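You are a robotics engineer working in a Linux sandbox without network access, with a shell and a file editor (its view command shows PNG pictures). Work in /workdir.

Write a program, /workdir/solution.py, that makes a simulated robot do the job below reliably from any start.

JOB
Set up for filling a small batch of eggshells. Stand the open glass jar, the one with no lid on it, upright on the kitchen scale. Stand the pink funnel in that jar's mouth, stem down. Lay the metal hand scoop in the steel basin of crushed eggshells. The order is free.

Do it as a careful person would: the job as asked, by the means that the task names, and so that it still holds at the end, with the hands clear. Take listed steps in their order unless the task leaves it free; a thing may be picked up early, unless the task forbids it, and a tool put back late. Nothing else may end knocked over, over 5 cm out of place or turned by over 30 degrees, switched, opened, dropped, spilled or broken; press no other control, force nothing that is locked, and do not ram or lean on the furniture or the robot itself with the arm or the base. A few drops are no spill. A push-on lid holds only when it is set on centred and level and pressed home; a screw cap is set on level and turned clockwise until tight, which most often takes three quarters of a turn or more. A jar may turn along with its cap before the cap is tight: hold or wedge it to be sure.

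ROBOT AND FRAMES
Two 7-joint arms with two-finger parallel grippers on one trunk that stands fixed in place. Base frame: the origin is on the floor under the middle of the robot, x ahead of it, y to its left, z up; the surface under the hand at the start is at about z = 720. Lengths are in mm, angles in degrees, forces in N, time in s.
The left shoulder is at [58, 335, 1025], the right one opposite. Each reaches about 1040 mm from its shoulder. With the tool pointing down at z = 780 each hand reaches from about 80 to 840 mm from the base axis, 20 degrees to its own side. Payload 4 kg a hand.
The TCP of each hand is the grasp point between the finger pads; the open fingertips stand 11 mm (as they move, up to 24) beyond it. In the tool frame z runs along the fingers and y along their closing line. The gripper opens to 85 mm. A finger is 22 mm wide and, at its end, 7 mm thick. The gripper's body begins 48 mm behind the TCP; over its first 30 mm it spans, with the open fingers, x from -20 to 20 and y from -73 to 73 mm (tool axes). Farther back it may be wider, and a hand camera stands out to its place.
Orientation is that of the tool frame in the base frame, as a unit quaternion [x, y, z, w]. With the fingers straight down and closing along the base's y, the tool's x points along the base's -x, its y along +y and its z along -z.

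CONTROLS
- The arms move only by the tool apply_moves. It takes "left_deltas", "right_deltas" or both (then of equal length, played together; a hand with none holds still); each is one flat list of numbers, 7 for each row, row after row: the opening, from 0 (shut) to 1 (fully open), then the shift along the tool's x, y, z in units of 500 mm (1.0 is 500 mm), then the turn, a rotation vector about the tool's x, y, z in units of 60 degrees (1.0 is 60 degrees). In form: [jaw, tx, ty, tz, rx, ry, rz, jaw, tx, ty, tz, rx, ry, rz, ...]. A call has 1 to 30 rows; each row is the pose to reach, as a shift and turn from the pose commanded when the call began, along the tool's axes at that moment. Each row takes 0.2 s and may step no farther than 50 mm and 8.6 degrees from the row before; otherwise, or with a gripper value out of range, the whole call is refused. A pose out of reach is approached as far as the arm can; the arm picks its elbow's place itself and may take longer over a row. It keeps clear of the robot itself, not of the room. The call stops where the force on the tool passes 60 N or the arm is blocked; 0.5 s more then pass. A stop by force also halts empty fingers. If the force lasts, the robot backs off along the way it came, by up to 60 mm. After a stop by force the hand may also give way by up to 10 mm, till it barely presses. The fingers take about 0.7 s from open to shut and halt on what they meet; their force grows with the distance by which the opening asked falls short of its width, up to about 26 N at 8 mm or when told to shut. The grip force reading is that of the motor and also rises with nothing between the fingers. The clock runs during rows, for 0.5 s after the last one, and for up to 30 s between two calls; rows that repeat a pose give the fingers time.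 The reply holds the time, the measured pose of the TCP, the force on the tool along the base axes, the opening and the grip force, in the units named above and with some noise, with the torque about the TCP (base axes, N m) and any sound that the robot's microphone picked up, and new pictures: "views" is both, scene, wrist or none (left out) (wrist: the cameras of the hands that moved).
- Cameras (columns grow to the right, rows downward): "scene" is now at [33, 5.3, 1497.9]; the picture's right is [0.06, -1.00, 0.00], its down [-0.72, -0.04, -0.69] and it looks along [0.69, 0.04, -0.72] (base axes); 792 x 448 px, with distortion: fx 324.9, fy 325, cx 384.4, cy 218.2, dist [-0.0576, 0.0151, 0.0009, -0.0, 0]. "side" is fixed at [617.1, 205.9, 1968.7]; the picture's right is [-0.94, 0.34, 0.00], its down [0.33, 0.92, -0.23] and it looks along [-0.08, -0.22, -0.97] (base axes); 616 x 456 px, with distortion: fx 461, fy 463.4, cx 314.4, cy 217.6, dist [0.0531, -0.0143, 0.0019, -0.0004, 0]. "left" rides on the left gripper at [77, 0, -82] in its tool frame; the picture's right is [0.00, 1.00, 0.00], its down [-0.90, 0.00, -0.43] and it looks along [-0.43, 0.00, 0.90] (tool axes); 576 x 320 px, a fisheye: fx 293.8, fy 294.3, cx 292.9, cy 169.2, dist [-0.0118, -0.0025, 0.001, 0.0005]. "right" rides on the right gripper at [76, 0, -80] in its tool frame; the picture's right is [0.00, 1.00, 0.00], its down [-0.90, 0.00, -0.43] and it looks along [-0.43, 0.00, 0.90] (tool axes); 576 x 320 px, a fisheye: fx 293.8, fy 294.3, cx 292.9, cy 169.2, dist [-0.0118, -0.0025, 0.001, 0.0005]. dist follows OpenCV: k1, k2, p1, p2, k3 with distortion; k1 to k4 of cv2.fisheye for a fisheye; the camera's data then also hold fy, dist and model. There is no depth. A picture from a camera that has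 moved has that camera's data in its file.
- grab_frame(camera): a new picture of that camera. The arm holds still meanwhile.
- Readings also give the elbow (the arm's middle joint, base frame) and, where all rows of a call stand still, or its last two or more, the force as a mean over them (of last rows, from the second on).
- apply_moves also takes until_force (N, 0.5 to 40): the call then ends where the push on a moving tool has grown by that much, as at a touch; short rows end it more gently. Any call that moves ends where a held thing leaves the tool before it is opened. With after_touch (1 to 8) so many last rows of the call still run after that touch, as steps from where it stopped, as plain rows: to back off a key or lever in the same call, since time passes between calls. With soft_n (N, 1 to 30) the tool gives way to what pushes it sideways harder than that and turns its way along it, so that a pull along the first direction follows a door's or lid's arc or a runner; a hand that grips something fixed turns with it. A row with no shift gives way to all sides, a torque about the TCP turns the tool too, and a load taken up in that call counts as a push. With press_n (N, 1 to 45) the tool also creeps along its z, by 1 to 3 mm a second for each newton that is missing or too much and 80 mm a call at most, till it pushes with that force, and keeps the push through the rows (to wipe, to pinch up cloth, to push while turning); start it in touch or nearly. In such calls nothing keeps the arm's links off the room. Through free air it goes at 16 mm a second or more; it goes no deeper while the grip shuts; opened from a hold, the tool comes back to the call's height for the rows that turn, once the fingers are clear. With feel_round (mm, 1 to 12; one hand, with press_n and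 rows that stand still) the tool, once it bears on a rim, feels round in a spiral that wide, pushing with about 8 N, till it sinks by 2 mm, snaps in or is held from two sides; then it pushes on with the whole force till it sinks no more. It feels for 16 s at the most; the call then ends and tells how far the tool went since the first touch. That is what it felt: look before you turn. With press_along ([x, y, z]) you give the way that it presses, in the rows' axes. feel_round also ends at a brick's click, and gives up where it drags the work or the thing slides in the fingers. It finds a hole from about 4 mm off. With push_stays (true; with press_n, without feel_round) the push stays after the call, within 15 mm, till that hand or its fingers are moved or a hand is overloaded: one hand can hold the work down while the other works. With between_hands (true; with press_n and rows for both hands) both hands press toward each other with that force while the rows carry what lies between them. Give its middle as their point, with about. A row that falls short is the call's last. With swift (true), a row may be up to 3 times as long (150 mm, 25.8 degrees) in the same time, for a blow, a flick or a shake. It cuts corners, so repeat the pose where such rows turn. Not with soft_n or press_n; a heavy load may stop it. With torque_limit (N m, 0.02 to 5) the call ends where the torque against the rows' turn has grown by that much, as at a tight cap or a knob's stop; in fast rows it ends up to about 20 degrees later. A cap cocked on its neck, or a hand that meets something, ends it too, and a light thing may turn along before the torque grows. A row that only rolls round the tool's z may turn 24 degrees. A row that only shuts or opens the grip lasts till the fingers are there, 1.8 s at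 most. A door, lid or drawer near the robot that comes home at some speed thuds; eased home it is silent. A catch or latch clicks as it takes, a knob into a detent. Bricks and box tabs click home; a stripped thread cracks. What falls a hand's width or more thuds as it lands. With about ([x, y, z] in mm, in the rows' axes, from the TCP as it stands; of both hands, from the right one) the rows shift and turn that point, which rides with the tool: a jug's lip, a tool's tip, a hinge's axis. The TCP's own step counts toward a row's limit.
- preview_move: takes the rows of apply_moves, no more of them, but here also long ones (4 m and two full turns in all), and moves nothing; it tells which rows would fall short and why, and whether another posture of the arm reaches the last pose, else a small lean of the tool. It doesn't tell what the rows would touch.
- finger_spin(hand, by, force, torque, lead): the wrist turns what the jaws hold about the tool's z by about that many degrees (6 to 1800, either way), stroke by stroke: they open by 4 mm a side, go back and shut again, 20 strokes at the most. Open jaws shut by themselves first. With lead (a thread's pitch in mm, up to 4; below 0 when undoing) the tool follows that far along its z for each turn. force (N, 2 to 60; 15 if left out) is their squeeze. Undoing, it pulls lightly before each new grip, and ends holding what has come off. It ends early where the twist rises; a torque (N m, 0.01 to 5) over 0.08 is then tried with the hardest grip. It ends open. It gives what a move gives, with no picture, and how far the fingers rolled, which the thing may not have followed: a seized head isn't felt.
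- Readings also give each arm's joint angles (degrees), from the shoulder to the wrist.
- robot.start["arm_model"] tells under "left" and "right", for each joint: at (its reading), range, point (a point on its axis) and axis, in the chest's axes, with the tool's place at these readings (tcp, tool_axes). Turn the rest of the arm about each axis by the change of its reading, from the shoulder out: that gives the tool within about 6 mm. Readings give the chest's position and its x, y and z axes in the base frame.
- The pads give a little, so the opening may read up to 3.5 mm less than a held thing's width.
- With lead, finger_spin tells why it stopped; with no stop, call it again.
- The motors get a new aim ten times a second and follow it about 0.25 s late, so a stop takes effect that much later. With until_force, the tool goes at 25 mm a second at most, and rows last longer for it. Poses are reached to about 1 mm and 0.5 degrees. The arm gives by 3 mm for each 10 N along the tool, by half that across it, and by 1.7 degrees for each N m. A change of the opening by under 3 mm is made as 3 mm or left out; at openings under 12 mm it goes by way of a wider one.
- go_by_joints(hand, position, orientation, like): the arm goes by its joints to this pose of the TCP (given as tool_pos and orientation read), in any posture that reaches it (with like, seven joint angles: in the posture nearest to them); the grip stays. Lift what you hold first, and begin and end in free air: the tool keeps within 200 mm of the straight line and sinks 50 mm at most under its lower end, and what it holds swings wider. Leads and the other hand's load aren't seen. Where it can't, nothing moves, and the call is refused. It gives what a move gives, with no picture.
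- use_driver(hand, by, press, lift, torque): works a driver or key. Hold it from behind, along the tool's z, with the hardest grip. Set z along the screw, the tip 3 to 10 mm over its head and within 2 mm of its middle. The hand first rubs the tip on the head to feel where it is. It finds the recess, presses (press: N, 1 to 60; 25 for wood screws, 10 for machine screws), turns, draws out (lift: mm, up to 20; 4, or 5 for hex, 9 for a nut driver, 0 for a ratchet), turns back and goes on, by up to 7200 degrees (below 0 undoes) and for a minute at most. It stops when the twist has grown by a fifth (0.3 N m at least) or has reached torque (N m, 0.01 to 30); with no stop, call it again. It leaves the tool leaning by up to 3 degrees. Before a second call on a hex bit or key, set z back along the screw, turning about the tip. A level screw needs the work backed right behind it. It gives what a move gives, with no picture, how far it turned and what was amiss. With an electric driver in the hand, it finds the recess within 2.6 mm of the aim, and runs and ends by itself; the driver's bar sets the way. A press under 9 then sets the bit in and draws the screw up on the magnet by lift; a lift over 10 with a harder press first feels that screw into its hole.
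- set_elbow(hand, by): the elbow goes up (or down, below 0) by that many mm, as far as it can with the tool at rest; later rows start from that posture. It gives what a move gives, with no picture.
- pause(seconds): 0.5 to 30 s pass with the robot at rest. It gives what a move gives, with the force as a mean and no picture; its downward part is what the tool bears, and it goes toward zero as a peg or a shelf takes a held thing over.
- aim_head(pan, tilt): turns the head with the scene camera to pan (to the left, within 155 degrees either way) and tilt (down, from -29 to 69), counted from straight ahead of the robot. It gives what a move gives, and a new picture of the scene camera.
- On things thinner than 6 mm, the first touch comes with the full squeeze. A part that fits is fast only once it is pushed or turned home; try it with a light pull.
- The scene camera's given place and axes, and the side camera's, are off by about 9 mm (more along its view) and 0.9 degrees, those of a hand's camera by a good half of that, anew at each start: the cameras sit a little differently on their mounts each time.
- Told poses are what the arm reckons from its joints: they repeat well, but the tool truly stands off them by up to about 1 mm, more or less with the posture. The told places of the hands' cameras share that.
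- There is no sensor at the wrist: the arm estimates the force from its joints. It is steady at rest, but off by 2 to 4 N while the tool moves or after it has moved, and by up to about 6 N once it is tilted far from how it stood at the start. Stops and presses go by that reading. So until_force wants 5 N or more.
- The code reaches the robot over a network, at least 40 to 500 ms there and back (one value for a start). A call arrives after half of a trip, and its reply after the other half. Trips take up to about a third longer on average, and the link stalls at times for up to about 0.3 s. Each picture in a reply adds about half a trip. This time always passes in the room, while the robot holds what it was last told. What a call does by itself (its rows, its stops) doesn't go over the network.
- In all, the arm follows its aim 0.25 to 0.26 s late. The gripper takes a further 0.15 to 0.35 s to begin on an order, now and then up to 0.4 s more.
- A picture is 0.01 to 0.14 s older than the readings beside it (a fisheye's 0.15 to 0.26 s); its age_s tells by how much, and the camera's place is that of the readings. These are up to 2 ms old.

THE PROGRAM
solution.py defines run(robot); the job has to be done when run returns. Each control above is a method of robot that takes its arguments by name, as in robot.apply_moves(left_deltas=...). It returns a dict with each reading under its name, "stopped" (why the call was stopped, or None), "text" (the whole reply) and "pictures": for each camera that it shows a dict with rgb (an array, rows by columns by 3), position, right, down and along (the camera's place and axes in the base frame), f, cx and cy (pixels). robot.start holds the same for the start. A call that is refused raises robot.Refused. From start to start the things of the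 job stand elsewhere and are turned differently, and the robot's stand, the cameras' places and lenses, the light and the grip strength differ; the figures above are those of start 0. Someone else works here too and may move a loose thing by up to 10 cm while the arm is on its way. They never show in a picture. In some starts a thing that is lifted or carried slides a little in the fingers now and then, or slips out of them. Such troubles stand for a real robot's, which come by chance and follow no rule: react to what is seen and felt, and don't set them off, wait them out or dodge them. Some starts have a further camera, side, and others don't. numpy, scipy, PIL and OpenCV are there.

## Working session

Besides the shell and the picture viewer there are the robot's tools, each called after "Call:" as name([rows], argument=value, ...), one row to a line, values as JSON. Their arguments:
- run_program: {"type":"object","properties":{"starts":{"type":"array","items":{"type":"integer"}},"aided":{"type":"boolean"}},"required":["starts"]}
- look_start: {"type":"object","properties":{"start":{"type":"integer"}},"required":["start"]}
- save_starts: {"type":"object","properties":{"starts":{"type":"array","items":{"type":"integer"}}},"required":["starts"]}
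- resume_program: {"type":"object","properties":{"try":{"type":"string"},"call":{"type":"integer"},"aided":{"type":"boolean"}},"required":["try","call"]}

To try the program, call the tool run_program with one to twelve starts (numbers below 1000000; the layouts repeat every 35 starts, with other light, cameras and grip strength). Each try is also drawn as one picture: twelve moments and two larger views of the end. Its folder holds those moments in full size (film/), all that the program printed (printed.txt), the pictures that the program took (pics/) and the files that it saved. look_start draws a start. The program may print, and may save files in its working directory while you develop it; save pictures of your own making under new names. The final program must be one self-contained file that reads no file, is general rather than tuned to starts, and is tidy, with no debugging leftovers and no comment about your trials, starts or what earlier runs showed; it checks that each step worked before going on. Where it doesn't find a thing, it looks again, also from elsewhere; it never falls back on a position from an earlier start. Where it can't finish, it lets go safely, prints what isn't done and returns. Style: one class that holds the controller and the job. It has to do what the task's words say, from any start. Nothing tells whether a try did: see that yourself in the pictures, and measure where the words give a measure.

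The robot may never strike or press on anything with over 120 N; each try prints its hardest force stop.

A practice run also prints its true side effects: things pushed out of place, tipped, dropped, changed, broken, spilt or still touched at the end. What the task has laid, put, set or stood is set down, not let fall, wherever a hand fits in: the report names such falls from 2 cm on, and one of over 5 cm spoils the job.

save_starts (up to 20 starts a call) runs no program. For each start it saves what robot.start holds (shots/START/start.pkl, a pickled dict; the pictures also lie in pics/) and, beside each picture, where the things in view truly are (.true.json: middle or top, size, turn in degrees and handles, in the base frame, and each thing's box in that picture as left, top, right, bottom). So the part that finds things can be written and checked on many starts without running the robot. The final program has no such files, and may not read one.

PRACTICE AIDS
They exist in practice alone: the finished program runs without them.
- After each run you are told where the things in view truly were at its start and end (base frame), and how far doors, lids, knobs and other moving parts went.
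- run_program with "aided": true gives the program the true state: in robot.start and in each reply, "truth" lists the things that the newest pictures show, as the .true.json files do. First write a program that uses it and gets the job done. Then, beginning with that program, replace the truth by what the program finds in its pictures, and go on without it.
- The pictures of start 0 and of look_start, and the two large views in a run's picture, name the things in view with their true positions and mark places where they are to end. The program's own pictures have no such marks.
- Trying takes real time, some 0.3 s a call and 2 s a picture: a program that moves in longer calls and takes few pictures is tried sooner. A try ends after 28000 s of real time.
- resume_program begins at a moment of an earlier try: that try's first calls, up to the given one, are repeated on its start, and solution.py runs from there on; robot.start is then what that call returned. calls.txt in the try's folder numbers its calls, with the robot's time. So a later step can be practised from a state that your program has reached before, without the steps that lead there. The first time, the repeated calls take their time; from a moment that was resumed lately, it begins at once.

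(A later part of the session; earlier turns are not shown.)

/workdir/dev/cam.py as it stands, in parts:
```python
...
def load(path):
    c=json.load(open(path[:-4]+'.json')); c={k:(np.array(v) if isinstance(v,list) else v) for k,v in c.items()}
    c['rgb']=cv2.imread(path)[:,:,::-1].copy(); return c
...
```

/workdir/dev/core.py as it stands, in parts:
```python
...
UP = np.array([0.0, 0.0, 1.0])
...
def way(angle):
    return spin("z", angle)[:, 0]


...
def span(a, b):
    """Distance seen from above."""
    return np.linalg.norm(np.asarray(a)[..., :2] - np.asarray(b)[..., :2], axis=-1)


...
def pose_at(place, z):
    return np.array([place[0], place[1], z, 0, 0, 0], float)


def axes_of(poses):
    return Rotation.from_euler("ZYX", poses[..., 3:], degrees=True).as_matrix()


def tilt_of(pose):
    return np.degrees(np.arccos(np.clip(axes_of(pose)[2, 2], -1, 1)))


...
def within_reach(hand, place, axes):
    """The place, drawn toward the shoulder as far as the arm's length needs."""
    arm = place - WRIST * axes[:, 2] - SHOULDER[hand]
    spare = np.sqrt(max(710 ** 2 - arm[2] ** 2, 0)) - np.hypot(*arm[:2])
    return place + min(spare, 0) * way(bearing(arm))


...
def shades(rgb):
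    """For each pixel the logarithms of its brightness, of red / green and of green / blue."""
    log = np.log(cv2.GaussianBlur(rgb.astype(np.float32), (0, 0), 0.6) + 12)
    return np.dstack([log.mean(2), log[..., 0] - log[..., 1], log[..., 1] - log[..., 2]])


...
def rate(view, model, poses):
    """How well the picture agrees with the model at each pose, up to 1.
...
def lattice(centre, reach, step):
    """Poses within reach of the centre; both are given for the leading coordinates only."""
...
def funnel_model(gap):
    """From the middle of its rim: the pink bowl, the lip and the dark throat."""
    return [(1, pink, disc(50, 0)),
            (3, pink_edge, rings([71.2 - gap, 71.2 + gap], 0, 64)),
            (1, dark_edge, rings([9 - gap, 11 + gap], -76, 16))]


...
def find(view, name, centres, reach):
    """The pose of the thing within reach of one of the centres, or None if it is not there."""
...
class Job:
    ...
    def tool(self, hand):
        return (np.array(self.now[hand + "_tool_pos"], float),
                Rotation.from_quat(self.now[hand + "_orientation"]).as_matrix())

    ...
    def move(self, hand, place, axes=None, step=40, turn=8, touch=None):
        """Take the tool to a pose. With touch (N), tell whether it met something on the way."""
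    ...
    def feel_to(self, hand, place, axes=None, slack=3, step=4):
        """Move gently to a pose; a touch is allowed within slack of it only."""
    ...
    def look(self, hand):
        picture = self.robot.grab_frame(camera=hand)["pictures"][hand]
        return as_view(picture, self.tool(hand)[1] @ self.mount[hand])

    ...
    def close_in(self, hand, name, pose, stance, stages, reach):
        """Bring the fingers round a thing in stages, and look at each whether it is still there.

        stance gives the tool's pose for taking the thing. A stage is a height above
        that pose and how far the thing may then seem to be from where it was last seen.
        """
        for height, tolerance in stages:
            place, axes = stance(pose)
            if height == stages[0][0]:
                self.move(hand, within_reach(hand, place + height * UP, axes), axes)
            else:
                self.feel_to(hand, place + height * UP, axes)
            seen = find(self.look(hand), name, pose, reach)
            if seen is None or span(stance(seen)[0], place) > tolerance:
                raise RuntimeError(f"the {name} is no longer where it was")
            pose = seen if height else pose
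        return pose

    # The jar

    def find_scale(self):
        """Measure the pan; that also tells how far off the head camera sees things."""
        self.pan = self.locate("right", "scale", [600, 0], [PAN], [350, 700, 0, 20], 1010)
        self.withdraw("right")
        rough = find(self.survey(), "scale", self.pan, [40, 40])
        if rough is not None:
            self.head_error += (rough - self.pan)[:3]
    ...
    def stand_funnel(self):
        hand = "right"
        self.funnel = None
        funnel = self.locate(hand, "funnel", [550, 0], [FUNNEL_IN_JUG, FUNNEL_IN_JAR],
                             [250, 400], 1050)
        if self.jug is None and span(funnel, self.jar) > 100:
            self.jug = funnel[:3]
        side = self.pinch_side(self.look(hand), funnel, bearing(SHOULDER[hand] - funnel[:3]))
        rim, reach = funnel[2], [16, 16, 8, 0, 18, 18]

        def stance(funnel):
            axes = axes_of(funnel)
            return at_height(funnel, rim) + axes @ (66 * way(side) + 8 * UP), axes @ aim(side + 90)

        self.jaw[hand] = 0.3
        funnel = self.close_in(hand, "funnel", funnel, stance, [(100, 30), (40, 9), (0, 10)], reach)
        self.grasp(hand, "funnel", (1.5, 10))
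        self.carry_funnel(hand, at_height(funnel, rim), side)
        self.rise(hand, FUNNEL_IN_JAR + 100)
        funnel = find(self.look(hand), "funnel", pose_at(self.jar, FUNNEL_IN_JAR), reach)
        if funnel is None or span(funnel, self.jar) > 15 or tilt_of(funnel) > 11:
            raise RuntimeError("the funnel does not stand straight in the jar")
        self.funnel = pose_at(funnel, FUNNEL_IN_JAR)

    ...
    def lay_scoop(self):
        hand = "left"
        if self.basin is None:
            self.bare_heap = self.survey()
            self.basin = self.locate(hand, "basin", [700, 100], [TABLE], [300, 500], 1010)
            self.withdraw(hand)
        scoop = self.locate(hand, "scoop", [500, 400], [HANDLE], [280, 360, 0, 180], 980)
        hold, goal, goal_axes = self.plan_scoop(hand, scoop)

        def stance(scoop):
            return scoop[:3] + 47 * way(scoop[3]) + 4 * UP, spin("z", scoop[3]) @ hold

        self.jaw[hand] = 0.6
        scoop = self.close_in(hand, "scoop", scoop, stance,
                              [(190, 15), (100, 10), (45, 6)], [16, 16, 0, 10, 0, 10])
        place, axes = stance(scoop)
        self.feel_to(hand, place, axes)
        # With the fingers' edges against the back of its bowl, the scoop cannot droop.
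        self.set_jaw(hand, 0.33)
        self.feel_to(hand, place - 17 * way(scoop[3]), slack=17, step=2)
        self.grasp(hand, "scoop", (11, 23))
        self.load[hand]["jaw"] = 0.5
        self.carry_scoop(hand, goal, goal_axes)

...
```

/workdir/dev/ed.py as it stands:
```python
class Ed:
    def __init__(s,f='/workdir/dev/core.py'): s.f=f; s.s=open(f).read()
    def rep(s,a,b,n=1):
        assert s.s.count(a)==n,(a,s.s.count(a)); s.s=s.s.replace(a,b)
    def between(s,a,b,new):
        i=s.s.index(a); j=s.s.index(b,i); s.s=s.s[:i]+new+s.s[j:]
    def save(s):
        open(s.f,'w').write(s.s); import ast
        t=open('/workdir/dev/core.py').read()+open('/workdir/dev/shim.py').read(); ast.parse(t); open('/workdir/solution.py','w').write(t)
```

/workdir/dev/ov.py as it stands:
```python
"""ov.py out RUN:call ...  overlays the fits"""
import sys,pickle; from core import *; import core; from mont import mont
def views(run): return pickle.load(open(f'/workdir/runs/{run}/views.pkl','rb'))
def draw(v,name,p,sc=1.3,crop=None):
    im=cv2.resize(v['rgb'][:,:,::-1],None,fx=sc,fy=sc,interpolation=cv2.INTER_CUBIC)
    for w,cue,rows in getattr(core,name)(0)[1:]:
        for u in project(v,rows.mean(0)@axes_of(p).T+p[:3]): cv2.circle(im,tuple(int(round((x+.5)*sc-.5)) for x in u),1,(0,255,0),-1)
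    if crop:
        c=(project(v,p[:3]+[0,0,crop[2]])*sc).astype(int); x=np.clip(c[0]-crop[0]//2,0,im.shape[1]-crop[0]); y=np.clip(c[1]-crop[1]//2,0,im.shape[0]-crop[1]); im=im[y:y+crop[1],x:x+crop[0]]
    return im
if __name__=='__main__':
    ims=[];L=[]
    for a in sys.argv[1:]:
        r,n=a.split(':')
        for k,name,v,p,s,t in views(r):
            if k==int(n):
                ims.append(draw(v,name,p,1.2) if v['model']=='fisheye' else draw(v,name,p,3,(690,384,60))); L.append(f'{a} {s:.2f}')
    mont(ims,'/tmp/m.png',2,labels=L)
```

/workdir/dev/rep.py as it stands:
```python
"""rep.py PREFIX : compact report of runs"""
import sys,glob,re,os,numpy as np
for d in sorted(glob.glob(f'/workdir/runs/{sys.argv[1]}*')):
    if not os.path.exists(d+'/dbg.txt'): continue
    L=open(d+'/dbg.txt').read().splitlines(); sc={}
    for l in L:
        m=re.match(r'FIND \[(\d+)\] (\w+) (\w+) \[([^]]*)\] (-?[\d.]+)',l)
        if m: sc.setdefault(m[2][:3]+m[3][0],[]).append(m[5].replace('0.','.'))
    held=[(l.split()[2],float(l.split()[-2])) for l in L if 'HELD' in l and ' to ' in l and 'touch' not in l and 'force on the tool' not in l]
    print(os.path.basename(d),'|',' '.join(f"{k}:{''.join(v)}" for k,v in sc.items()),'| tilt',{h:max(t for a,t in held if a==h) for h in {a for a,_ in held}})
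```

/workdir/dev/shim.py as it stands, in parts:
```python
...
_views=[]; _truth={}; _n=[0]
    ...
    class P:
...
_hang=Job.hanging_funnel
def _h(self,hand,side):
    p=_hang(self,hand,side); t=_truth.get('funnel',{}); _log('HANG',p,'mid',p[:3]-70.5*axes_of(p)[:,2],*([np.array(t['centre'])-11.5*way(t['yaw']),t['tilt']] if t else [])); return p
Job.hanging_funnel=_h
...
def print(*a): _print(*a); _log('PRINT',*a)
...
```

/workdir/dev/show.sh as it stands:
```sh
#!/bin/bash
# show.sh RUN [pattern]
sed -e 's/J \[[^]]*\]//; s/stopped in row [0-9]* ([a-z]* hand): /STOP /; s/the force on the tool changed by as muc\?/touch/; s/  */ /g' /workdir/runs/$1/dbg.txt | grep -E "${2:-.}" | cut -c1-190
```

View /tmp/m.png

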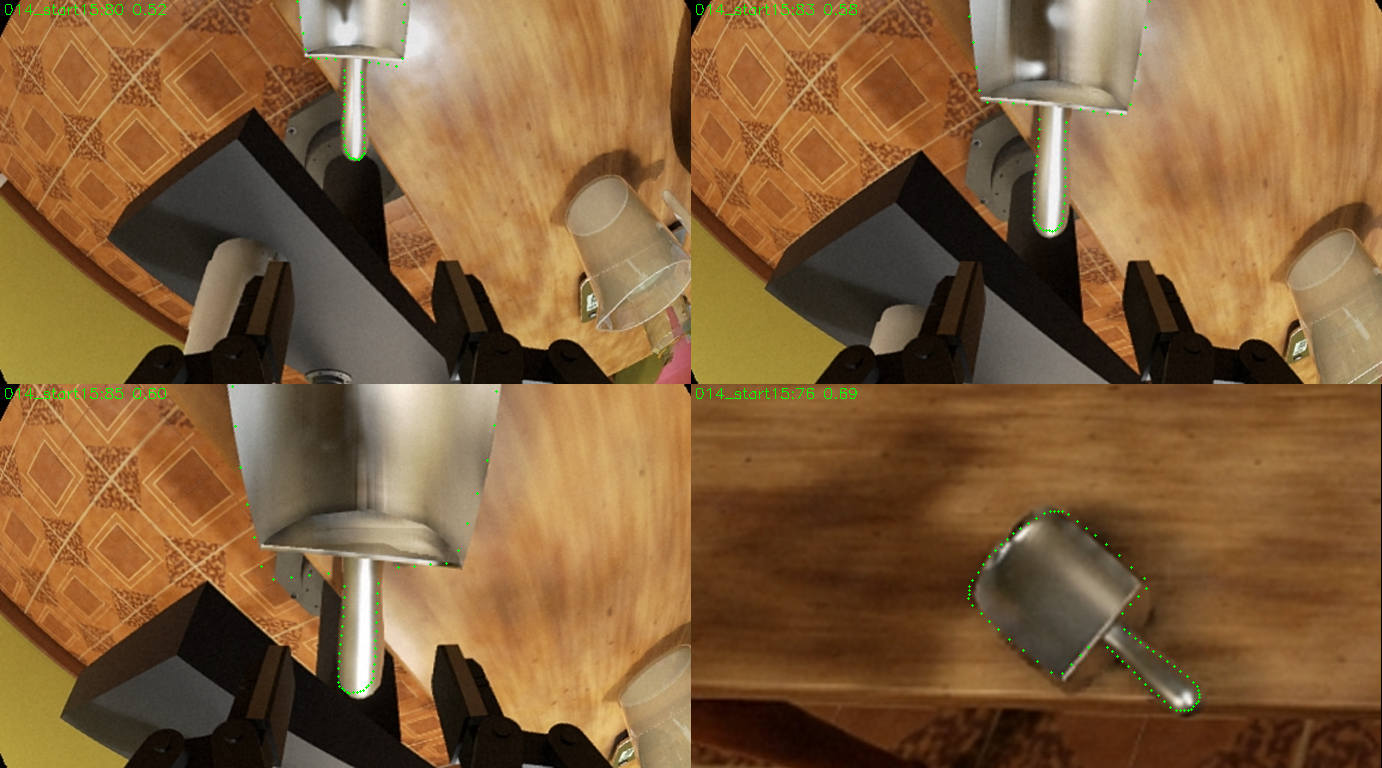

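```bash
cd /workdir/dev && python - <<'EOF'
from ed import Ed
e=Ed()
e.between('        stance gives the tool','    # The jar','''        stance gives the tool's pose for taking the thing. A stage is a height above that
        pose and how far the thing may then seem to be from where it was last seen.
        The last look is too close to measure by and only checks.
        """
        seen = pose
        for number, (height, tolerance) in enumerate(stages):
            pose = seen
            place, axes = stance(pose)
            if number == 0:
                self.move(hand, within_reach(hand, place + height * UP, axes), axes)
            else:
                self.feel_to(hand, place + height * UP, axes)
            seen = find(self.look(hand), name, pose, reach)
            if seen is None or span(stance(seen)[0], place) > tolerance:
                raise RuntimeError(f"the {name} is no longer where it was")
        return pose

''')
e.rep("[(190, 15), (100, 10), (45, 6)]","[(190, 20), (100, 15), (45, 20)]")
e.rep('"funnel", (1.5, 10))','"funnel", (1, 10))')
s=Ed('/workdir/dev/shim.py')
s.rep("    p=_hang(self,hand,side);","""    _lk=self.look; got=[]
    self.look=lambda h: got.append(_lk(h)) or got[-1]
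    try: p=_hang(self,hand,side)
    finally: del self.look
    _views.append((_n[0],'funnel_model',dict({k:v for k,v in got[0].items() if k!='shades'},hang=(self.tool(hand),side)),p,0,dict(_truth)))
    pass;""")
s.save(); e.save()
EOF
```

```text
(no output)
```

Call:
run_program(starts=[19,24,15,22,23,26,28,30,31,32,33,34], aided=true)

```text
start 19: the program ran to its end; ended at 186 s after 90 calls; force stops 0; side effects: none; picture: runs/015_start19/film.png
truly, at the start (base frame, mm): strained jar middle [658.0, -371.0, 799.0], turned -16.0 degrees; kitchen scale pan top [548.0, -100.0, 738.0], turned -90.0 degrees; funnel middle [460.0, 108.0, 834.0], turned -90.0 degrees; hand scoop middle [339.0, 332.0, 741.0], turned -146.0 degrees; steel basin middle [750.0, 200.0, 773.0], turned -90.0 degrees; measuring jug middle [475.0, 120.0, 792.0], turned 0.0 degrees; kitchen scale tare button middle [444.0, -155.0, 739.0], slid to -0.0 (shut 0.0, open 2.0); blue canister cap middle [758.0, -24.0, 907.0], turned -87.0 degrees; kitchen scale middle [530.0, -100.0, 729.0], turned -90.0 degrees
truly, at the end (base frame, mm): strained jar middle [551.0, -102.0, 817.0], turned 10.0 degrees; kitchen scale pan top [548.0, -100.0, 738.0], turned -90.0 degrees; funnel middle [548.0, -113.0, 888.0], turned -117.0 degrees; hand scoop middle [676.0, 219.0, 842.0], turned 78.0 degrees; steel basin middle [750.0, 200.0, 773.0], turned -90.0 degrees; lid middle [370.0, -460.0, 727.0], turned -90.0 degrees
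truly, parts that move: kitchen scale tare button slides from 0 (shut) to 2 (open) mm: -0 at the start, -0 to -0 on the way, -0 at the end
Done.

start 24: the program ran to its end; ended at 246 s after 123 calls; force stops 0; side effects: none; picture: runs/015_start24/film.png
truly, at the start (base frame, mm): strained jar middle [709.0, -256.0, 799.0], turned 142.0 degrees; kitchen scale pan top [548.0, -50.0, 738.0], turned -90.0 degrees; funnel middle [460.0, 158.0, 834.0], turned -90.0 degrees; hand scoop middle [370.0, 476.0, 741.0], turned 13.0 degrees; steel basin middle [750.0, 250.0, 773.0], turned -90.0 degrees; kitchen scale tare button middle [444.0, -105.0, 739.0], slid to -0.0 (shut 0.0, open 2.0); measuring jug middle [475.0, 170.0, 792.0], turned 0.0 degrees; kitchen scale middle [530.0, -50.0, 729.0], turned -90.0 degrees; blue canister cap middle [758.0, 26.0, 907.0], turned -87.0 degrees; plastic canister middle [762.0, -50.0, 819.0], turned -87.0 degrees
truly, at the end (base frame, mm): strained jar middle [549.0, -48.0, 817.0], turned 166.0 degrees; kitchen scale pan top [548.0, -50.0, 738.0], turned -90.0 degrees; funnel middle [542.0, -58.0, 888.0], turned -115.0 degrees; hand scoop middle [667.0, 267.0, 841.0], turned 83.0 degrees; steel basin middle [750.0, 250.0, 773.0], turned -90.0 degrees; lid middle [370.0, -410.0, 727.0], turned -90.0 degrees; measuring jug middle [476.0, 170.0, 792.0], turned -3.0 degrees
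truly, parts that move: kitchen scale tare button slides from 0 (shut) to 2 (open) mm: -0 at the start, -0 to -0 on the way, -0 at the end
Trouble: the scoop is no longer where it was.
Trouble: the scoop slipped from the fingers.
Done.

start 15: the program ran to its end; ended at 346 s after 152 calls; force stops 0; side effects: none; picture: runs/015_start15/film.png
truly, at the start (base frame, mm): strained jar middle [318.0, -202.0, 799.0], turned 109.0 degrees; kitchen scale pan top [548.0, -50.0, 738.0], turned -90.0 degrees; funnel middle [460.0, 158.0, 834.0], turned -90.0 degrees; hand scoop middle [369.0, 470.0, 741.0], turned -100.0 degrees; steel basin middle [750.0, 250.0, 773.0], turned -90.0 degrees; measuring jug middle [475.0, 170.0, 792.0], turned 0.0 degrees; kitchen scale tare button middle [444.0, -105.0, 739.0], slid to -0.0 (shut 0.0, open 2.0)
truly, at the end (base frame, mm): strained jar middle [550.0, -52.0, 817.0], turned 111.0 degrees; kitchen scale pan top [548.0, -50.0, 738.0], turned -90.0 degrees; funnel middle [546.0, -63.0, 888.0], turned -111.0 degrees; hand scoop middle [671.0, 260.0, 841.0], turned 80.0 degrees; steel basin middle [750.0, 250.0, 773.0], turned -90.0 degrees; lid middle [370.0, -410.0, 727.0], turned -90.0 degrees; measuring jug middle [475.0, 169.0, 792.0], turned -1.0 degrees
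truly, parts that move: kitchen scale tare button slides from 0 (shut) to 2 (open) mm: -0 at the start, -0 to -0 on the way, -0 at the end
Trouble: the scoop slipped from the fingers.
Trouble: the scoop slipped from the fingers.
Trouble: the scoop slipped from the fingers.
Done.

start 22: the program ran to its end; ended at 224 s after 100 calls; force stops 0; side effects: none; picture: runs/015_start22/film.png
truly, at the start (base frame, mm): strained jar middle [713.0, -331.0, 799.0], turned 157.0 degrees; kitchen scale pan top [598.0, -50.0, 738.0], turned -90.0 degrees; funnel middle [510.0, 158.0, 834.0], turned -90.0 degrees; hand scoop middle [407.0, 479.0, 741.0], turned 160.0 degrees; steel basin middle [800.0, 250.0, 773.0], turned -90.0 degrees; measuring jug middle [525.0, 170.0, 792.0], turned 0.0 degrees; lid middle [420.0, -410.0, 727.0], turned -90.0 degrees
truly, at the end (base frame, mm): strained jar middle [597.0, -49.0, 817.0], turned -177.0 degrees; kitchen scale pan top [598.0, -50.0, 738.0], turned -90.0 degrees; funnel middle [593.0, -60.0, 888.0], turned -113.0 degrees; hand scoop middle [720.0, 232.0, 841.0], turned -79.0 degrees; steel basin middle [800.0, 250.0, 773.0], turned -90.0 degrees; lid middle [420.0, -410.0, 727.0], turned -90.0 degrees
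truly, parts that move: kitchen scale tare button slides from 0 (shut) to 2 (open) mm: -0 at the start, -0 to -0 on the way, -0 at the end
Trouble: the jar is no longer where it was.
Done.

start 23: the program ran to its end; ended at 370 s after 172 calls; force stops 0; side effects: none; picture: runs/015_start23/film.png
truly, at the start (base frame, mm): strained jar middle [381.0, -308.0, 799.0], turned 137.0 degrees; kitchen scale pan top [598.0, -100.0, 738.0], turned -90.0 degrees; funnel middle [510.0, 108.0, 834.0], turned -90.0 degrees; hand scoop middle [385.0, 506.0, 741.0], turned -59.0 degrees; steel basin middle [800.0, 200.0, 773.0], turned -90.0 degrees; measuring jug middle [525.0, 120.0, 792.0], turned 0.0 degrees; kitchen scale tare button middle [494.0, -155.0, 739.0], slid to -0.0 (shut 0.0, open 2.0); kitchen scale middle [580.0, -100.0, 729.0], turned -90.0 degrees
truly, at the end (base frame, mm): strained jar middle [598.0, -98.0, 817.0], turned 157.0 degrees; kitchen scale pan top [598.0, -100.0, 738.0], turned -90.0 degrees; funnel middle [595.0, -108.0, 887.0], turned -111.0 degrees; hand scoop middle [739.0, 251.0, 839.0], turned -127.0 degrees; steel basin middle [800.0, 200.0, 773.0], turned -90.0 degrees; lid middle [420.0, -460.0, 727.0], turned -90.0 degrees
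truly, parts that move: kitchen scale tare button slides from 0 (shut) to 2 (open) mm: -0 at the start, -0 to -0 on the way, -0 at the end
Trouble: the funnel does not stand straight in the jar.
Trouble: the jar is not to be seen.
Trouble: the jar is not to be seen.
Done.

start 26: the program ran to its end; ended at 203 s after 88 calls; force stops 0; side effects: none; picture: runs/015_start26/film.png
truly, at the start (base frame, mm): strained jar middle [361.0, -196.0, 799.0], turned -150.0 degrees; kitchen scale pan top [598.0, -150.0, 738.0], turned -90.0 degrees; funnel middle [510.0, 58.0, 834.0], turned -90.0 degrees; hand scoop middle [457.0, 289.0, 741.0], turned 14.0 degrees; steel basin middle [800.0, 150.0, 773.0], turned -90.0 degrees; measuring jug middle [525.0, 70.0, 792.0], turned 0.0 degrees
truly, at the end (base frame, mm): strained jar middle [597.0, -151.0, 817.0], turned -156.0 degrees; kitchen scale pan top [598.0, -150.0, 738.0], turned -90.0 degrees; funnel middle [592.0, -161.0, 888.0], turned -114.0 degrees; hand scoop middle [728.0, 107.0, 841.0], turned 117.0 degrees; steel basin middle [800.0, 150.0, 773.0], turned -90.0 degrees; lid middle [420.0, -510.0, 727.0], turned -90.0 degrees
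truly, parts that move: kitchen scale tare button slides from 0 (shut) to 2 (open) mm: -0 at the start, -0 to -0 on the way, -0 at the end
Done.

start 28: the program ran to its end; ended at 200 s after 89 calls; force stops 0; side effects: none; picture: runs/015_start28/film.png
truly, at the start (base frame, mm): strained jar middle [499.0, -201.0, 799.0], turned -86.0 degrees; kitchen scale pan top [598.0, -50.0, 738.0], turned -90.0 degrees; funnel middle [510.0, 158.0, 834.0], turned -90.0 degrees; hand scoop middle [426.0, 348.0, 741.0], turned -16.0 degrees; steel basin middle [800.0, 250.0, 773.0], turned -90.0 degrees; kitchen scale tare button middle [494.0, -105.0, 739.0], slid to -0.0 (shut 0.0, open 2.0); measuring jug middle [525.0, 170.0, 792.0], turned 0.0 degrees; kitchen scale middle [580.0, -50.0, 729.0], turned -90.0 degrees; blue canister cap middle [808.0, 26.0, 907.0], turned -87.0 degrees
truly, at the end (base frame, mm): strained jar middle [602.0, -50.0, 817.0], turned -76.0 degrees; kitchen scale pan top [598.0, -50.0, 738.0], turned -90.0 degrees; funnel middle [599.0, -60.0, 887.0], turned -110.0 degrees; hand scoop middle [723.0, 219.0, 841.0], turned 108.0 degrees; steel basin middle [800.0, 250.0, 773.0], turned -90.0 degrees; lid middle [420.0, -410.0, 727.0], turned -90.0 degrees
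truly, parts that move: kitchen scale tare button slides from 0 (shut) to 2 (open) mm: -0 at the start, -0 to -0 on the way, -0 at the end
Done.

start 30: the program ran to its end; ended at 205 s after 88 calls; force stops 0; side effects: none; picture: runs/015_start30/film.png
truly, at the start (base frame, mm): strained jar middle [353.0, -258.0, 799.0], turned -51.0 degrees; kitchen scale pan top [548.0, -50.0, 738.0], turned -90.0 degrees; funnel middle [460.0, 158.0, 834.0], turned -90.0 degrees; hand scoop middle [410.0, 505.0, 741.0], turned 120.0 degrees; steel basin middle [750.0, 250.0, 773.0], turned -90.0 degrees; measuring jug middle [475.0, 170.0, 792.0], turned 0.0 degrees; kitchen scale tare button middle [444.0, -105.0, 739.0], slid to -0.0 (shut 0.0, open 2.0); blue canister cap middle [758.0, 26.0, 907.0], turned -87.0 degrees; kitchen scale middle [530.0, -50.0, 729.0], turned -90.0 degrees; plastic canister middle [762.0, -50.0, 819.0], turned -87.0 degrees
truly, at the end (base frame, mm): strained jar middle [548.0, -49.0, 817.0], turned -36.0 degrees; kitchen scale pan top [548.0, -50.0, 738.0], turned -90.0 degrees; funnel middle [544.0, -61.0, 888.0], turned -112.0 degrees; hand scoop middle [668.0, 266.0, 840.0], turned 81.0 degrees; steel basin middle [750.0, 250.0, 773.0], turned -90.0 degrees; lid middle [370.0, -410.0, 727.0], turned -90.0 degrees; measuring jug middle [475.0, 170.0, 792.0], turned 0.0 degrees
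truly, parts that move: kitchen scale tare button slides from 0 (shut) to 2 (open) mm: -0 at the start, -0 to -0 on the way, -0 at the end
Done.

start 31: the program ran to its end; ended at 215 s after 100 calls; force stops 0; side effects: none; picture: runs/015_start31/film.png
truly, at the start (base frame, mm): strained jar middle [672.0, -263.0, 799.0], turned 89.0 degrees; kitchen scale pan top [598.0, -50.0, 738.0], turned -90.0 degrees; funnel middle [510.0, 158.0, 834.0], turned -90.0 degrees; hand scoop middle [399.0, 499.0, 741.0], turned -91.0 degrees; steel basin middle [800.0, 250.0, 773.0], turned -90.0 degrees; measuring jug middle [525.0, 170.0, 792.0], turned 0.0 degrees; kitchen scale tare button middle [494.0, -105.0, 739.0], slid to -0.0 (shut 0.0, open 2.0)
truly, at the end (base frame, mm): strained jar middle [606.0, -48.0, 817.0], turned 110.0 degrees; kitchen scale pan top [598.0, -50.0, 738.0], turned -90.0 degrees; funnel middle [602.0, -55.0, 887.0], turned -115.0 degrees; hand scoop middle [718.0, 268.0, 844.0], turned 83.0 degrees; steel basin middle [800.0, 250.0, 773.0], turned -90.0 degrees; lid middle [420.0, -410.0, 727.0], turned -90.0 degrees
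truly, parts that move: kitchen scale tare button slides from 0 (shut) to 2 (open) mm: -0 at the start, -0 to -0 on the way, -0 at the end
Trouble: the scoop is no longer where it was.
Done.

start 32: the program ran to its end; ended at 187 s after 89 calls; force stops 0; side effects: none; picture: runs/015_start32/film.png
truly, at the start (base frame, mm): strained jar middle [581.0, -299.0, 799.0], turned 115.0 degrees; kitchen scale pan top [548.0, -50.0, 738.0], turned -90.0 degrees; funnel middle [460.0, 158.0, 834.0], turned -90.0 degrees; hand scoop middle [384.0, 486.0, 741.0], turned 43.0 degrees; steel basin middle [750.0, 250.0, 773.0], turned -90.0 degrees; measuring jug middle [475.0, 170.0, 792.0], turned 0.0 degrees; kitchen scale tare button middle [444.0, -105.0, 739.0], slid to -0.0 (shut 0.0, open 2.0)
truly, at the end (base frame, mm): strained jar middle [550.0, -50.0, 817.0], turned 140.0 degrees; kitchen scale pan top [548.0, -50.0, 738.0], turned -90.0 degrees; funnel middle [544.0, -62.0, 888.0], turned -112.0 degrees; hand scoop middle [670.0, 267.0, 843.0], turned 80.0 degrees; steel basin middle [750.0, 250.0, 773.0], turned -90.0 degrees; lid middle [370.0, -410.0, 727.0], turned -90.0 degrees; measuring jug middle [475.0, 170.0, 792.0], turned 0.0 degrees
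truly, parts that move: kitchen scale tare button slides from 0 (shut) to 2 (open) mm: -0 at the start, -0 to -0 on the way, -0 at the end
Done.

start 33: the program ran to its end; ended at 181 s after 88 calls; force stops 0; side effects: none; picture: runs/015_start33/film.png
truly, at the start (base frame, mm): strained jar middle [425.0, -157.0, 799.0], turned 117.0 degrees; kitchen scale pan top [648.0, -100.0, 738.0], turned -90.0 degrees; funnel middle [560.0, 108.0, 834.0], turned -90.0 degrees; hand scoop middle [536.0, 438.0, 741.0], turned 127.0 degrees; steel basin middle [850.0, 200.0, 773.0], turned -90.0 degrees; measuring jug middle [575.0, 120.0, 792.0], turned 0.0 degrees; kitchen scale tare button middle [544.0, -155.0, 739.0], slid to -0.0 (shut 0.0, open 2.0)
truly, at the end (base frame, mm): strained jar middle [649.0, -100.0, 817.0], turned 113.0 degrees; kitchen scale pan top [648.0, -100.0, 738.0], turned -90.0 degrees; funnel middle [644.0, -112.0, 888.0], turned -110.0 degrees; hand scoop middle [783.0, 152.0, 841.0], turned 122.0 degrees; steel basin middle [850.0, 200.0, 773.0], turned -90.0 degrees; lid middle [470.0, -460.0, 727.0], turned -90.0 degrees
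truly, parts that move: kitchen scale tare button slides from 0 (shut) to 2 (open) mm: -0 at the start, -0 to -0 on the way, -0 at the end
Done.

start 34: the program ran to its end; ended at 248 s after 110 calls; force stops 0; side effects: none; picture: runs/015_start34/film.png
truly, at the start (base frame, mm): strained jar middle [550.0, -287.0, 799.0], turned 38.0 degrees; kitchen scale pan top [598.0, -50.0, 738.0], turned -90.0 degrees; funnel middle [510.0, 158.0, 834.0], turned -90.0 degrees; hand scoop middle [428.0, 420.0, 741.0], turned -171.0 degrees; steel basin middle [800.0, 250.0, 773.0], turned -90.0 degrees; kitchen scale tare button middle [494.0, -105.0, 739.0], slid to -0.0 (shut 0.0, open 2.0); measuring jug middle [525.0, 170.0, 792.0], turned 0.0 degrees; kitchen scale middle [580.0, -50.0, 729.0], turned -90.0 degrees
truly, at the end (base frame, mm): strained jar middle [600.0, -45.0, 817.0], turned 65.0 degrees; kitchen scale pan top [598.0, -50.0, 738.0], turned -90.0 degrees; funnel middle [597.0, -55.0, 887.0], turned -111.0 degrees; hand scoop middle [729.0, 282.0, 841.0], turned 67.0 degrees; steel basin middle [800.0, 250.0, 773.0], turned -90.0 degrees; lid middle [420.0, -410.0, 727.0], turned -90.0 degrees
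truly, parts that move: kitchen scale tare button slides from 0 (shut) to 2 (open) mm: -0 at the start, -0 to -0 on the way, -0 at the end
Trouble: the scoop slipped from the fingers.
Done.
```

```bash
cd /workdir && python dev/rep.py 015
```

```text
015_start15 | scar:.77.77 scaf:.73 jarr:.21.62.58.53 jarf:.68.69.70.69.68 funr:.65.54.54.54.54.54 funf:.73.82.77.77.72 basr:.70 basf:.66 scor:.73.67.73.68 scof:.69.44.61.61.71.46.59.60.71.45.60.61.71.69.69.53 | tilt {'l': 24.0, 'r': 4.0}
015_start19 | scar:.71.72 scaf:.63 jarr:.16.53.40.34 jarf:.57.59.59.57.63 funr:.61.56.56 funf:.56.79.74.75.61 basr:.64 basf:.60 scor:.71 scof:.69.51.61.59 | tilt {'l': 14.0, 'r': 4.0}
015_start22 | scar:.79.79 scaf:.70 jarr:.20.57.20.61.49.46 jarf:.72.10.71.72.73.68.66 funr:.70.68.68 funf:.61.79.73.73.64 basr:.74 basf:.65 scor:.67 scof:.69.62.68.65 | tilt {'l': 8.0, 'r': 4.0}
015_start23 | scar:.76.76 scaf:.62 jarr:.22.51.30.35.29.29.30.32.29.30.28.30.31.35 jarf:.51.49.49.50.66.10.18.43.12.12.27.22.27.10.43.22.12.25.22.31.14.16 funr:.62.63.61.60 funf:.48.80.77.73.40.52.65.71.74.45 basr:.71 basf:.63 scor:.70 scof:.60.68.65.59 | tilt {'l': 3.0, 'r': 5.0}
015_start24 | scar:.74.74 scaf:.67 jarr:.15.55.45.36 jarf:.65.71.72.69.63 funr:.57.54.55.55.55 funf:.63.80.75.76.65 basr:.64 basf:.62 scor:.73.70.73 scof:.62.73.76.43.61.69.71.69.61.70.71.69 | tilt {'l': 4.0, 'r': 4.0}
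015_start26 | scar:.74.73 scaf:.68 jarr:.14.56.48.44 jarf:.69.71.68.66.68 funr:.63.55.56 funf:.72.79.74.74.70 basr:.66 basf:.64 scor:.73 scof:.72.74.77.70 | tilt {'l': 2.0, 'r': 4.0}
015_start28 | scar:.77.77 scaf:.68 jarr:.17.63.46.47 jarf:.71.55.62.63.69 funr:.57.58.58 funf:.66.79.74.75.68 basr:.68 basf:.63 scor:.70 scof:.60.72.75.69 | tilt {'l': 5.0, 'r': 4.0}
015_start30 | scar:.78.77 scaf:.68 jarr:.16.58.47.52 jarf:.51.54.55.56.67 funr:.70.54.54 funf:.62.81.77.77.65 basr:.70 basf:.61 scor:.70 scof:.63.61.66.66 | tilt {'l': 0.0, 'r': 5.0}
015_start31 | scar:.74.74 scaf:.65 jarr:.15.61.49.47 jarf:.71.71.74.69.65 funr:.53.51.51.51 funf:.68.80.74.74.68 basr:.58 basf:.60 scor:.70.70 scof:.63.41.63.69.68.50 | tilt {'l': 1.0, 'r': 5.0}
015_start32 | scar:.79.79 scaf:.68 jarr:.16.56.41.34 jarf:.71.64.59.55.62 funr:.73.60.59 funf:.49.81.71.68.66 basr:.73 basf:.63 scor:.73 scof:.73.68.67.66 | tilt {'l': 1.0, 'r': 4.0}
015_start33 | scar:.75.75 scaf:.69 jarr:.17.63.60.53 jarf:.71.73.71.71.67 funr:.54.62.62 funf:.79.79.73.73.65 basr:.67 basf:.64 scor:.67 scof:.66.67.69.70 | tilt {'l': 4.0, 'r': 5.0}
015_start34 | scar:.76.77 scaf:.69 jarr:.19.67.49.44 jarf:.69.54.51.53.66 funr:.61.54.54.54 funf:.66.80.77.73.66 basr:.70 basf:.64 scor:.70.75 scof:.68.58.63.64.69.58.62.63 | tilt {'l': 23.0, 'r': 4.0}
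```

```bash
cd /workdir && dev/show.sh 015_start23 "FIND|PRINT|LEFT|HANG" | sed -n 4,50p | cut -c1-120; cd dev; python - <<'EOF'
from ov import *
V=views('015_start23'); print([(i,v[0],v[1][:3]) for i,v in enumerate(V)][:26])
EOF
```

```text
FIND [8] scale radi [609.1 -90.9 738. 0. 0. 0. ] 0.76 [598.0, -100.0, 738.0] -90.0 None
FIND [9] jar radi [647.3 -60.5 738. 0. 0. 0. ] 0.22 [381.0, -308.0, 799.0] 137.0 0
FIND [10] jar radi [ 381.2 -304.2 720. 0. 0. 0. ] 0.51 [381.0, -308.0, 799.0] 137.0 0
FIND [12] jar fish [ 380.6 -307.7 720. 0. 0. 0. ] 0.51 [381.0, -308.0, 799.0] 137.0 0
FIND [14] jar fish [ 380.2 -306.9 720. 0. 0. 0. ] 0.49 [381.0, -308.0, 799.0] 137.0 0
FIND [16] jar fish [ 381.6 -306.9 720. 0. 0. 0. ] 0.49 [381.0, -308.0, 799.0] 137.0 0
FIND [18] jar fish [ 382.5 -307.3 720. 0. 0. 0. ] 0.50 [381.0, -308.0, 799.0] 137.0 0
FIND [25] jar fish [598.8 -97. 738. 0. 0. 0. ] 0.66 [598.0, -99.0, 817.0] 157.0 0
FIND [29] jar radi [595. -96.9 738. 0. 0. 0. ] 0.30 [598.0, -99.0, 817.0] 157.0 0
LEFT ['funnel', 'scoop']
FIND [30] funnel radi [507.5 118.2 904. 0. 0. 0. ] 0.62 [510.0, 108.0, 834.0] -90.0 0
FIND [32] funnel fish [511.8 121.5 904. 0. 0. 0. ] 0.48 [510.0, 108.0, 834.0] -90.0 0
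FIND [35] funnel fish [510.5 124.2 893.5 0. 1.9 3.4] 0.80 [510.0, 108.0, 834.0] -90.0 0
FIND [37] funnel fish [511.5 123.2 900. 0. 0.4 1.3] 0.77 [510.0, 108.0, 834.0] -90.0 0
FIND [39] funnel fish [509.8 127.5 899.5 0. 0.4 0.8] 0.73 [510.0, 108.0, 834.0] -90.0 0
FIND [45] jar radi [597.7 -97.3 738. 0. 0. 0. ] 0.35 [598.0, -99.0, 817.0] 157.0 0
HANG [ 598.2 -96.8 1055.2 0. 2. -2. ] mid [595.8 -99.2 984.8] [ 594.9 -100.2 989. ] 4
FIND [54] funnel fish [600.8 -97.3 949.2 0. 3.9 2.2] 0.40 [592.0, -110.0, 888.0] -112.0 2
PRINT Trouble: the funnel does not stand straight in the jar.
FIND [56] jar radi [595.8 -96.7 738. 0. 0. 0. ] 0.29 [598.0, -99.0, 817.0] 157.0 0
LEFT ['jar', 'funnel', 'scoop']
FIND [57] jar radi [595.8 -97. 738. 0. 0. 0. ] 0.29 [598.0, -99.0, 817.0] 157.0 0
FIND [58] jar radi [611.1 -99.7 720. 0. 0. 0. ] 0.30 [598.0, -99.0, 817.0] 157.0 0
FIND [59] jar radi [ 609.8 -104.8 720. 0. 0. 0. ] 0.32 [598.0, -99.0, 817.0] 157.0 0
FIND [61] jar fish [542.3 10.8 720. 0. 0. 0. ] 0.10 [598.0, -99.0, 817.0] 157.0 0
FIND [64] jar fish [509.7 -58.9 720. 0. 0. 0. ] 0.18 [598.0, -99.0, 817.0] 157.0 0
FIND [68] jar fish [599.5 -80.6 720. 0. 0. 0. ] 0.43 [598.0, -99.0, 817.0] 157.0 0
FIND [70] jar fish [ 690.9 -151.6 720. 0. 0. 0. ] 0.12 [598.0, -99.0, 817.0] 157.0 0
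FIND [73] jar fish [492.5 33.3 720. 0. 0. 0. ] 0.12 [598.0, -99.0, 817.0] 157.0 0
FIND [77] jar fish [593.3 -84.5 720. 0. 0. 0. ] 0.27 [598.0, -99.0, 817.0] 157.0 0
FIND [79] jar fish [ 956.6 -383.1 720. 0. 0. 0. ] 0.22 [598.0, -99.0, 817.0] 157.0 0
FIND [81] jar fish [ 955. -384.4 720. 0. 0. 0. ] 0.27 [598.0, -99.0, 817.0] 157.0 0
PRINT Trouble: the jar is not to be seen.
FIND [83] jar radi [595.9 -96.9 738. 0. 0. 0. ] 0.29 [598.0, -99.0, 817.0] 157.0 0
LEFT ['jar', 'funnel', 'scoop']
FIND [84] jar radi [595.8 -97.2 738. 0. 0. 0. ] 0.30 [598.0, -99.0, 817.0] 157.0 0
FIND [86] jar fish [626.6 -41.1 738. 0. 0. 0. ] 0.10 [598.0, -99.0, 817.0] 157.0 0
FIND [87] jar radi [612.2 -99.7 720. 0. 0. 0. ] 0.28 [598.0, -99.0, 817.0] 157.0 0
FIND [88] jar radi [ 609.8 -104.7 720. 0. 0. 0. ] 0.30 [598.0, -99.0, 817.0] 157.0 0
FIND [92] jar fish [598.9 -79.8 720. 0. 0. 0. ] 0.43 [598.0, -99.0, 817.0] 157.0 0
FIND [94] jar fish [ 690.6 -147. 720. 0. 0. 0. ] 0.22 [598.0, -99.0, 817.0] 157.0 0
FIND [97] jar fish [ 730.5 -152. 720. 0. 0. 0. ] 0.12 [598.0, -99.0, 817.0] 157.0 0
FIND [101] jar fish [593.4 -84.5 720. 0. 0. 0. ] 0.25 [598.0, -99.0, 817.0] 157.0 0
FIND [103] jar fish [ 955. -381.7 720. 0. 0. 0. ] 0.22 [598.0, -99.0, 817.0] 157.0 0
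FIND [105] jar fish [ 957.2 -383.8 720. 0. 0. 0. ] 0.31 [598.0, -99.0, 817.0] 157.0 0
FIND [107] jar fish [ 864.1 -399.8 720. 0. 0. 0. ] 0.14 [598.0, -99.0, 817.0] 157.0 0
FIND [110] jar fish [ 964.5 -398.6 720. 0. 0. 0. ] 0.16 [598.0, -99.0, 817.0] 157.0 0
[(0, 4, 'sca'), (1, 6, 'sca'), (2, 8, 'sca'), (3, 9, 'jar'), (4, 10, 'jar'), (5, 12, 'jar'), (6, 14, 'jar'), (7, 16, 'jar'), (8, 18, 'jar'), (9, 25, 'jar'), (10, 29, 'jar'), (11, 30, 'fun'), (12, 32, 'fun'), (13, 35, 'fun'), (14, 37, 'fun'), (15, 39, 'fun'), (16, 45, 'jar'), (17, 46, 'fun'), (18, 54, 'fun'), (19, 56, 'jar'), (20, 57, 'jar'), (21, 58, 'jar'), (22, 59, 'jar'), (23, 61, 'jar'), (24, 64, 'jar'), (25, 68, 'jar')]
```

```bash
cd /workdir/dev && python ov.py 015_start23:54 015_start23:32 015_start23:29 015_start23:56 015_start23:68 015_start23:105
```

```text
(no output)
```

View /tmp/m.png

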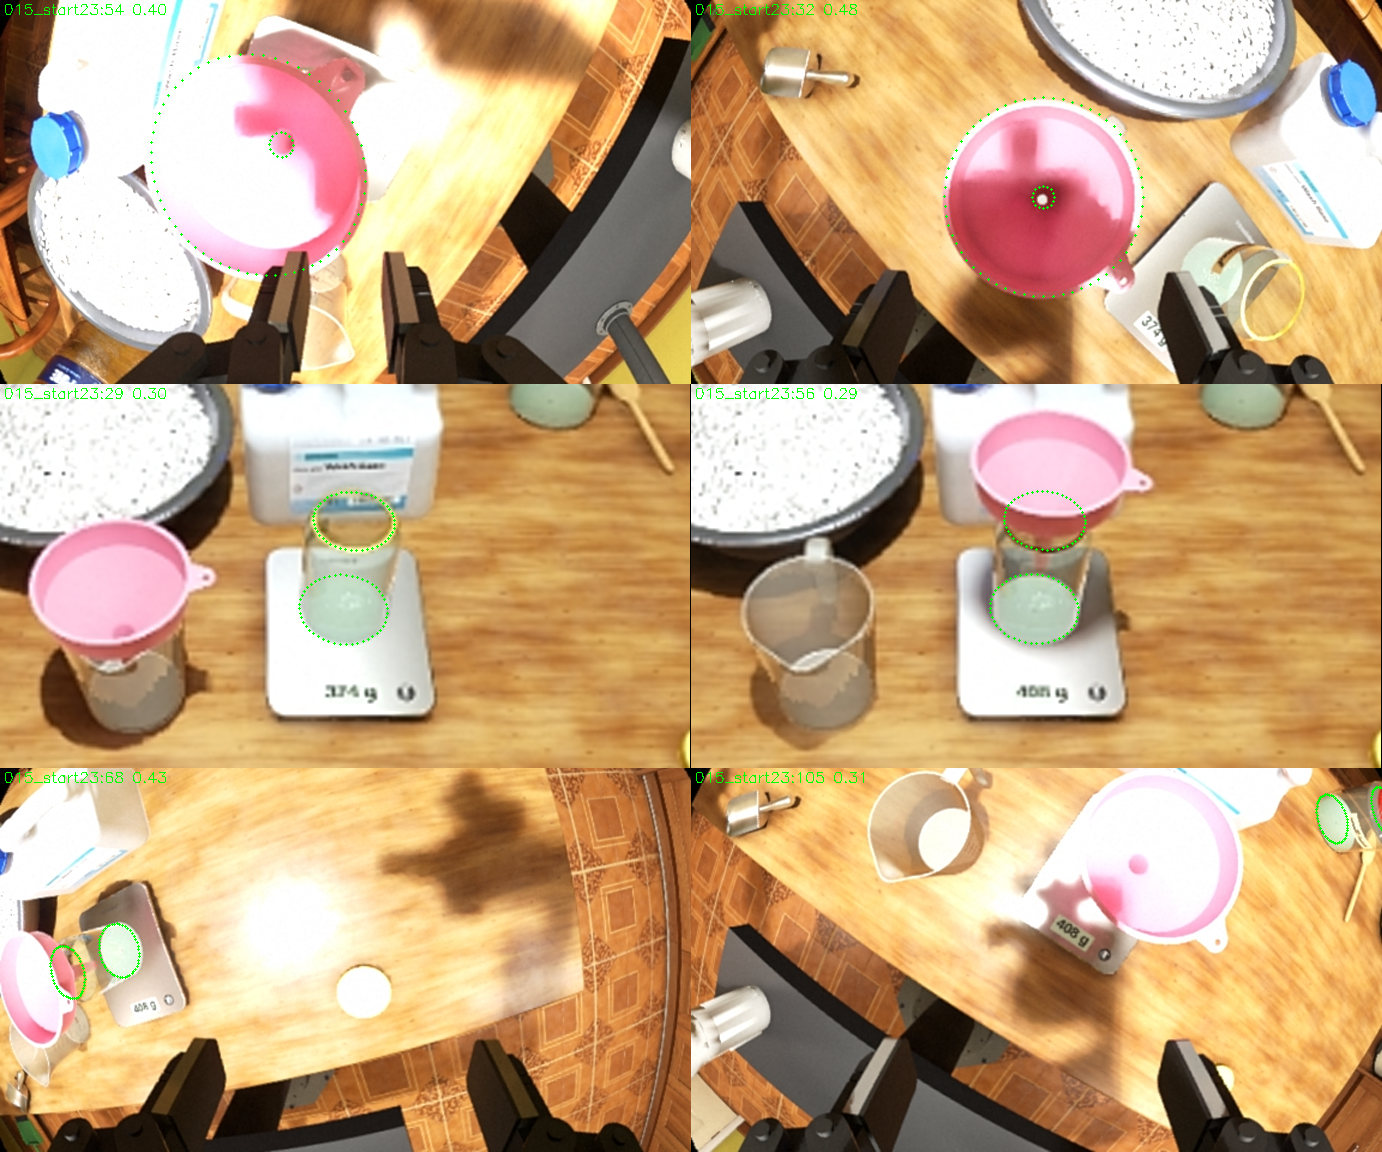

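```bash
cd /workdir && for s in 15 24 34; do dev/show.sh 015_start$s "left the tool|jaw left 0.0" | cut -c1-170; done; cd dev; cat > t6.py <<'EOF'
from ov import *; import glob,os
np.set_printoptions(precision=1,suppress=True,linewidth=200)
res={}
for f in sorted(glob.glob('/workdir/runs/01[5-9]*/views.pkl')):
    for k,name,v,p,s,t in pickle.load(open(f,'rb')):
        if 'hang' in v and 'funnel' in t:
            v['shades']=shades(v['rgb']); (P,A),side=v['hang']; tr=t['funnel']; mid=np.array(tr['centre'])-11.5*way(tr['yaw'])
            poses=lattice(pose_at(P,P[2]-14),[0,0,9,0,36,36],[0,0,3,0,2,2]); R=axes_of(poses); poses[:,:3]-=R@(65*way(side))
            sc=rate(v,funnel_model(3),poses)
            nat=Rotation.from_rotvec(4*np.cross(UP,-way(side)),degrees=True).as_matrix()[:,2]
            for nm,ax in(('up',UP),('nat',nat)):
              dev=np.degrees(np.arccos(np.clip(R[:,:,2]@ax,-1,1)))
              for w in(0,.003,.006,.01):
                q=poses[(sc-w*dev).argmax()]
                res.setdefault((nm,w),[]).append((span(q[:3]-70.5*axes_of(q)[:,2],mid),q[2]-70.5-mid[2],tilt_of(q)-tr['tilt'],sc.max()))
for k,a in res.items():
    a=np.array(a); print(k,np.sort(a[:,0])[[len(a)//2,-3,-2,-1]],np.sort(a[:,1])[[0,len(a)//2,-1]],a[:,2].min().round(),a[:,2].max().round(),f"{a[:,3].min():.2f}")
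EOF
python t6.py
```

```text
 [76] jaw left 0.0 17.7 23.9 HELD [ 3.8 35.9 -8.1] 1 719.0
 [78] t172.1 l to [365. 438. 946.] err [ 0.6 0.1 -72.5] F [0.6, -0.6, -0.3] o 0.0 STOP the held thing left the tool; the comman HELD [ 3.2 16.8 -132.5] 10 715.0
 [97] jaw left 0.0 17.7 24.9 HELD [ 2.2 35.1 -8.5] 22 708.0
 [98] t216.3 l to [374. 423. 780.] err [-0.2 -1. -0.1] F [-0.5, 0.1, -1.0] o 0.0 STOP the held thing left the tool; the comman HELD [ 0.4 34.1 -38.4] 1 719.0
 [117] jaw left 0.0 17.7 24.8 HELD [-0.1 35.2 -8.1] 1 719.0
 [119] t263.8 l to [372. 426. 946.] err [ 0.4 -0.3 -0.9] F [-0.1, -0.4, -1.1] o 0.0 STOP the held thing left the tool; the comma HELD [ 9.5 23.5 -204.1] 24 706.0
 [138] jaw left 0.0 18.0 24.4 HELD [-3.9 40.2 -8.1] 24 707.0
 [90] jaw left 0.0 18.4 23.9 HELD [-31.3 -10.8 -8. ] 24 707.0
 [91] t176.9 l to [449. 549. 779.] err [-0.6 0.7 0.5] F [0.3, -0.6, -0.8] o 0.0 STOP the held thing left the tool; the comman HELD [-30.7 -16.5 -38.5] 0 720.0
 [110] jaw left 0.0 18.4 24.1 HELD [-30.9 -12.7 -7.9] 2 718.0
 [75] jaw left 0.0 17.6 20.8 HELD [34.8 8.1 -8.1] 0 720.0
 [77] t169.2 l to [396. 413. 946.] err [ 0. 0.1 -86.4] F [0.5, -0.9, 1.3] o 0.0 STOP the held thing left the tool; the comman HELD [ 21.8 3. -118.6] 23 708.0
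 [96] jaw left 0.0 17.6 20.9 HELD [34.8 7.9 -8. ] 23 708.0
('up', 0) [1.5 2.7 3.  4.5] [-4.3 -1.2  1.1] -1.0 3.0 0.38
('up', 0.003) [1.5 1.8 2.7 5.1] [-7.2 -2.6  1.1] -1.0 3.0 0.38
('up', 0.006) [1.5 1.8 2.7 5.1] [-7.2 -2.6  1.1] -1.0 3.0 0.38
('up', 0.01) [1.8 4.2 4.5 5.1] [-7.2 -2.9  1.1] -4.0 3.0 0.38
('nat', 0) [1.5 2.7 3.  4.5] [-4.3 -1.2  1.1] -1.0 3.0 0.38
('nat', 0.003) [1.5 1.8 2.7 3. ] [-4.3 -2.1  1.1] -1.0 3.0 0.38
('nat', 0.006) [1.5 1.8 2.7 3. ] [-4.3 -2.1  1.1] -1.0 3.0 0.38
('nat', 0.01) [1.5 1.8 2.7 3. ] [-4.3 -2.1  1.1] -1.0 3.0 0.38
```

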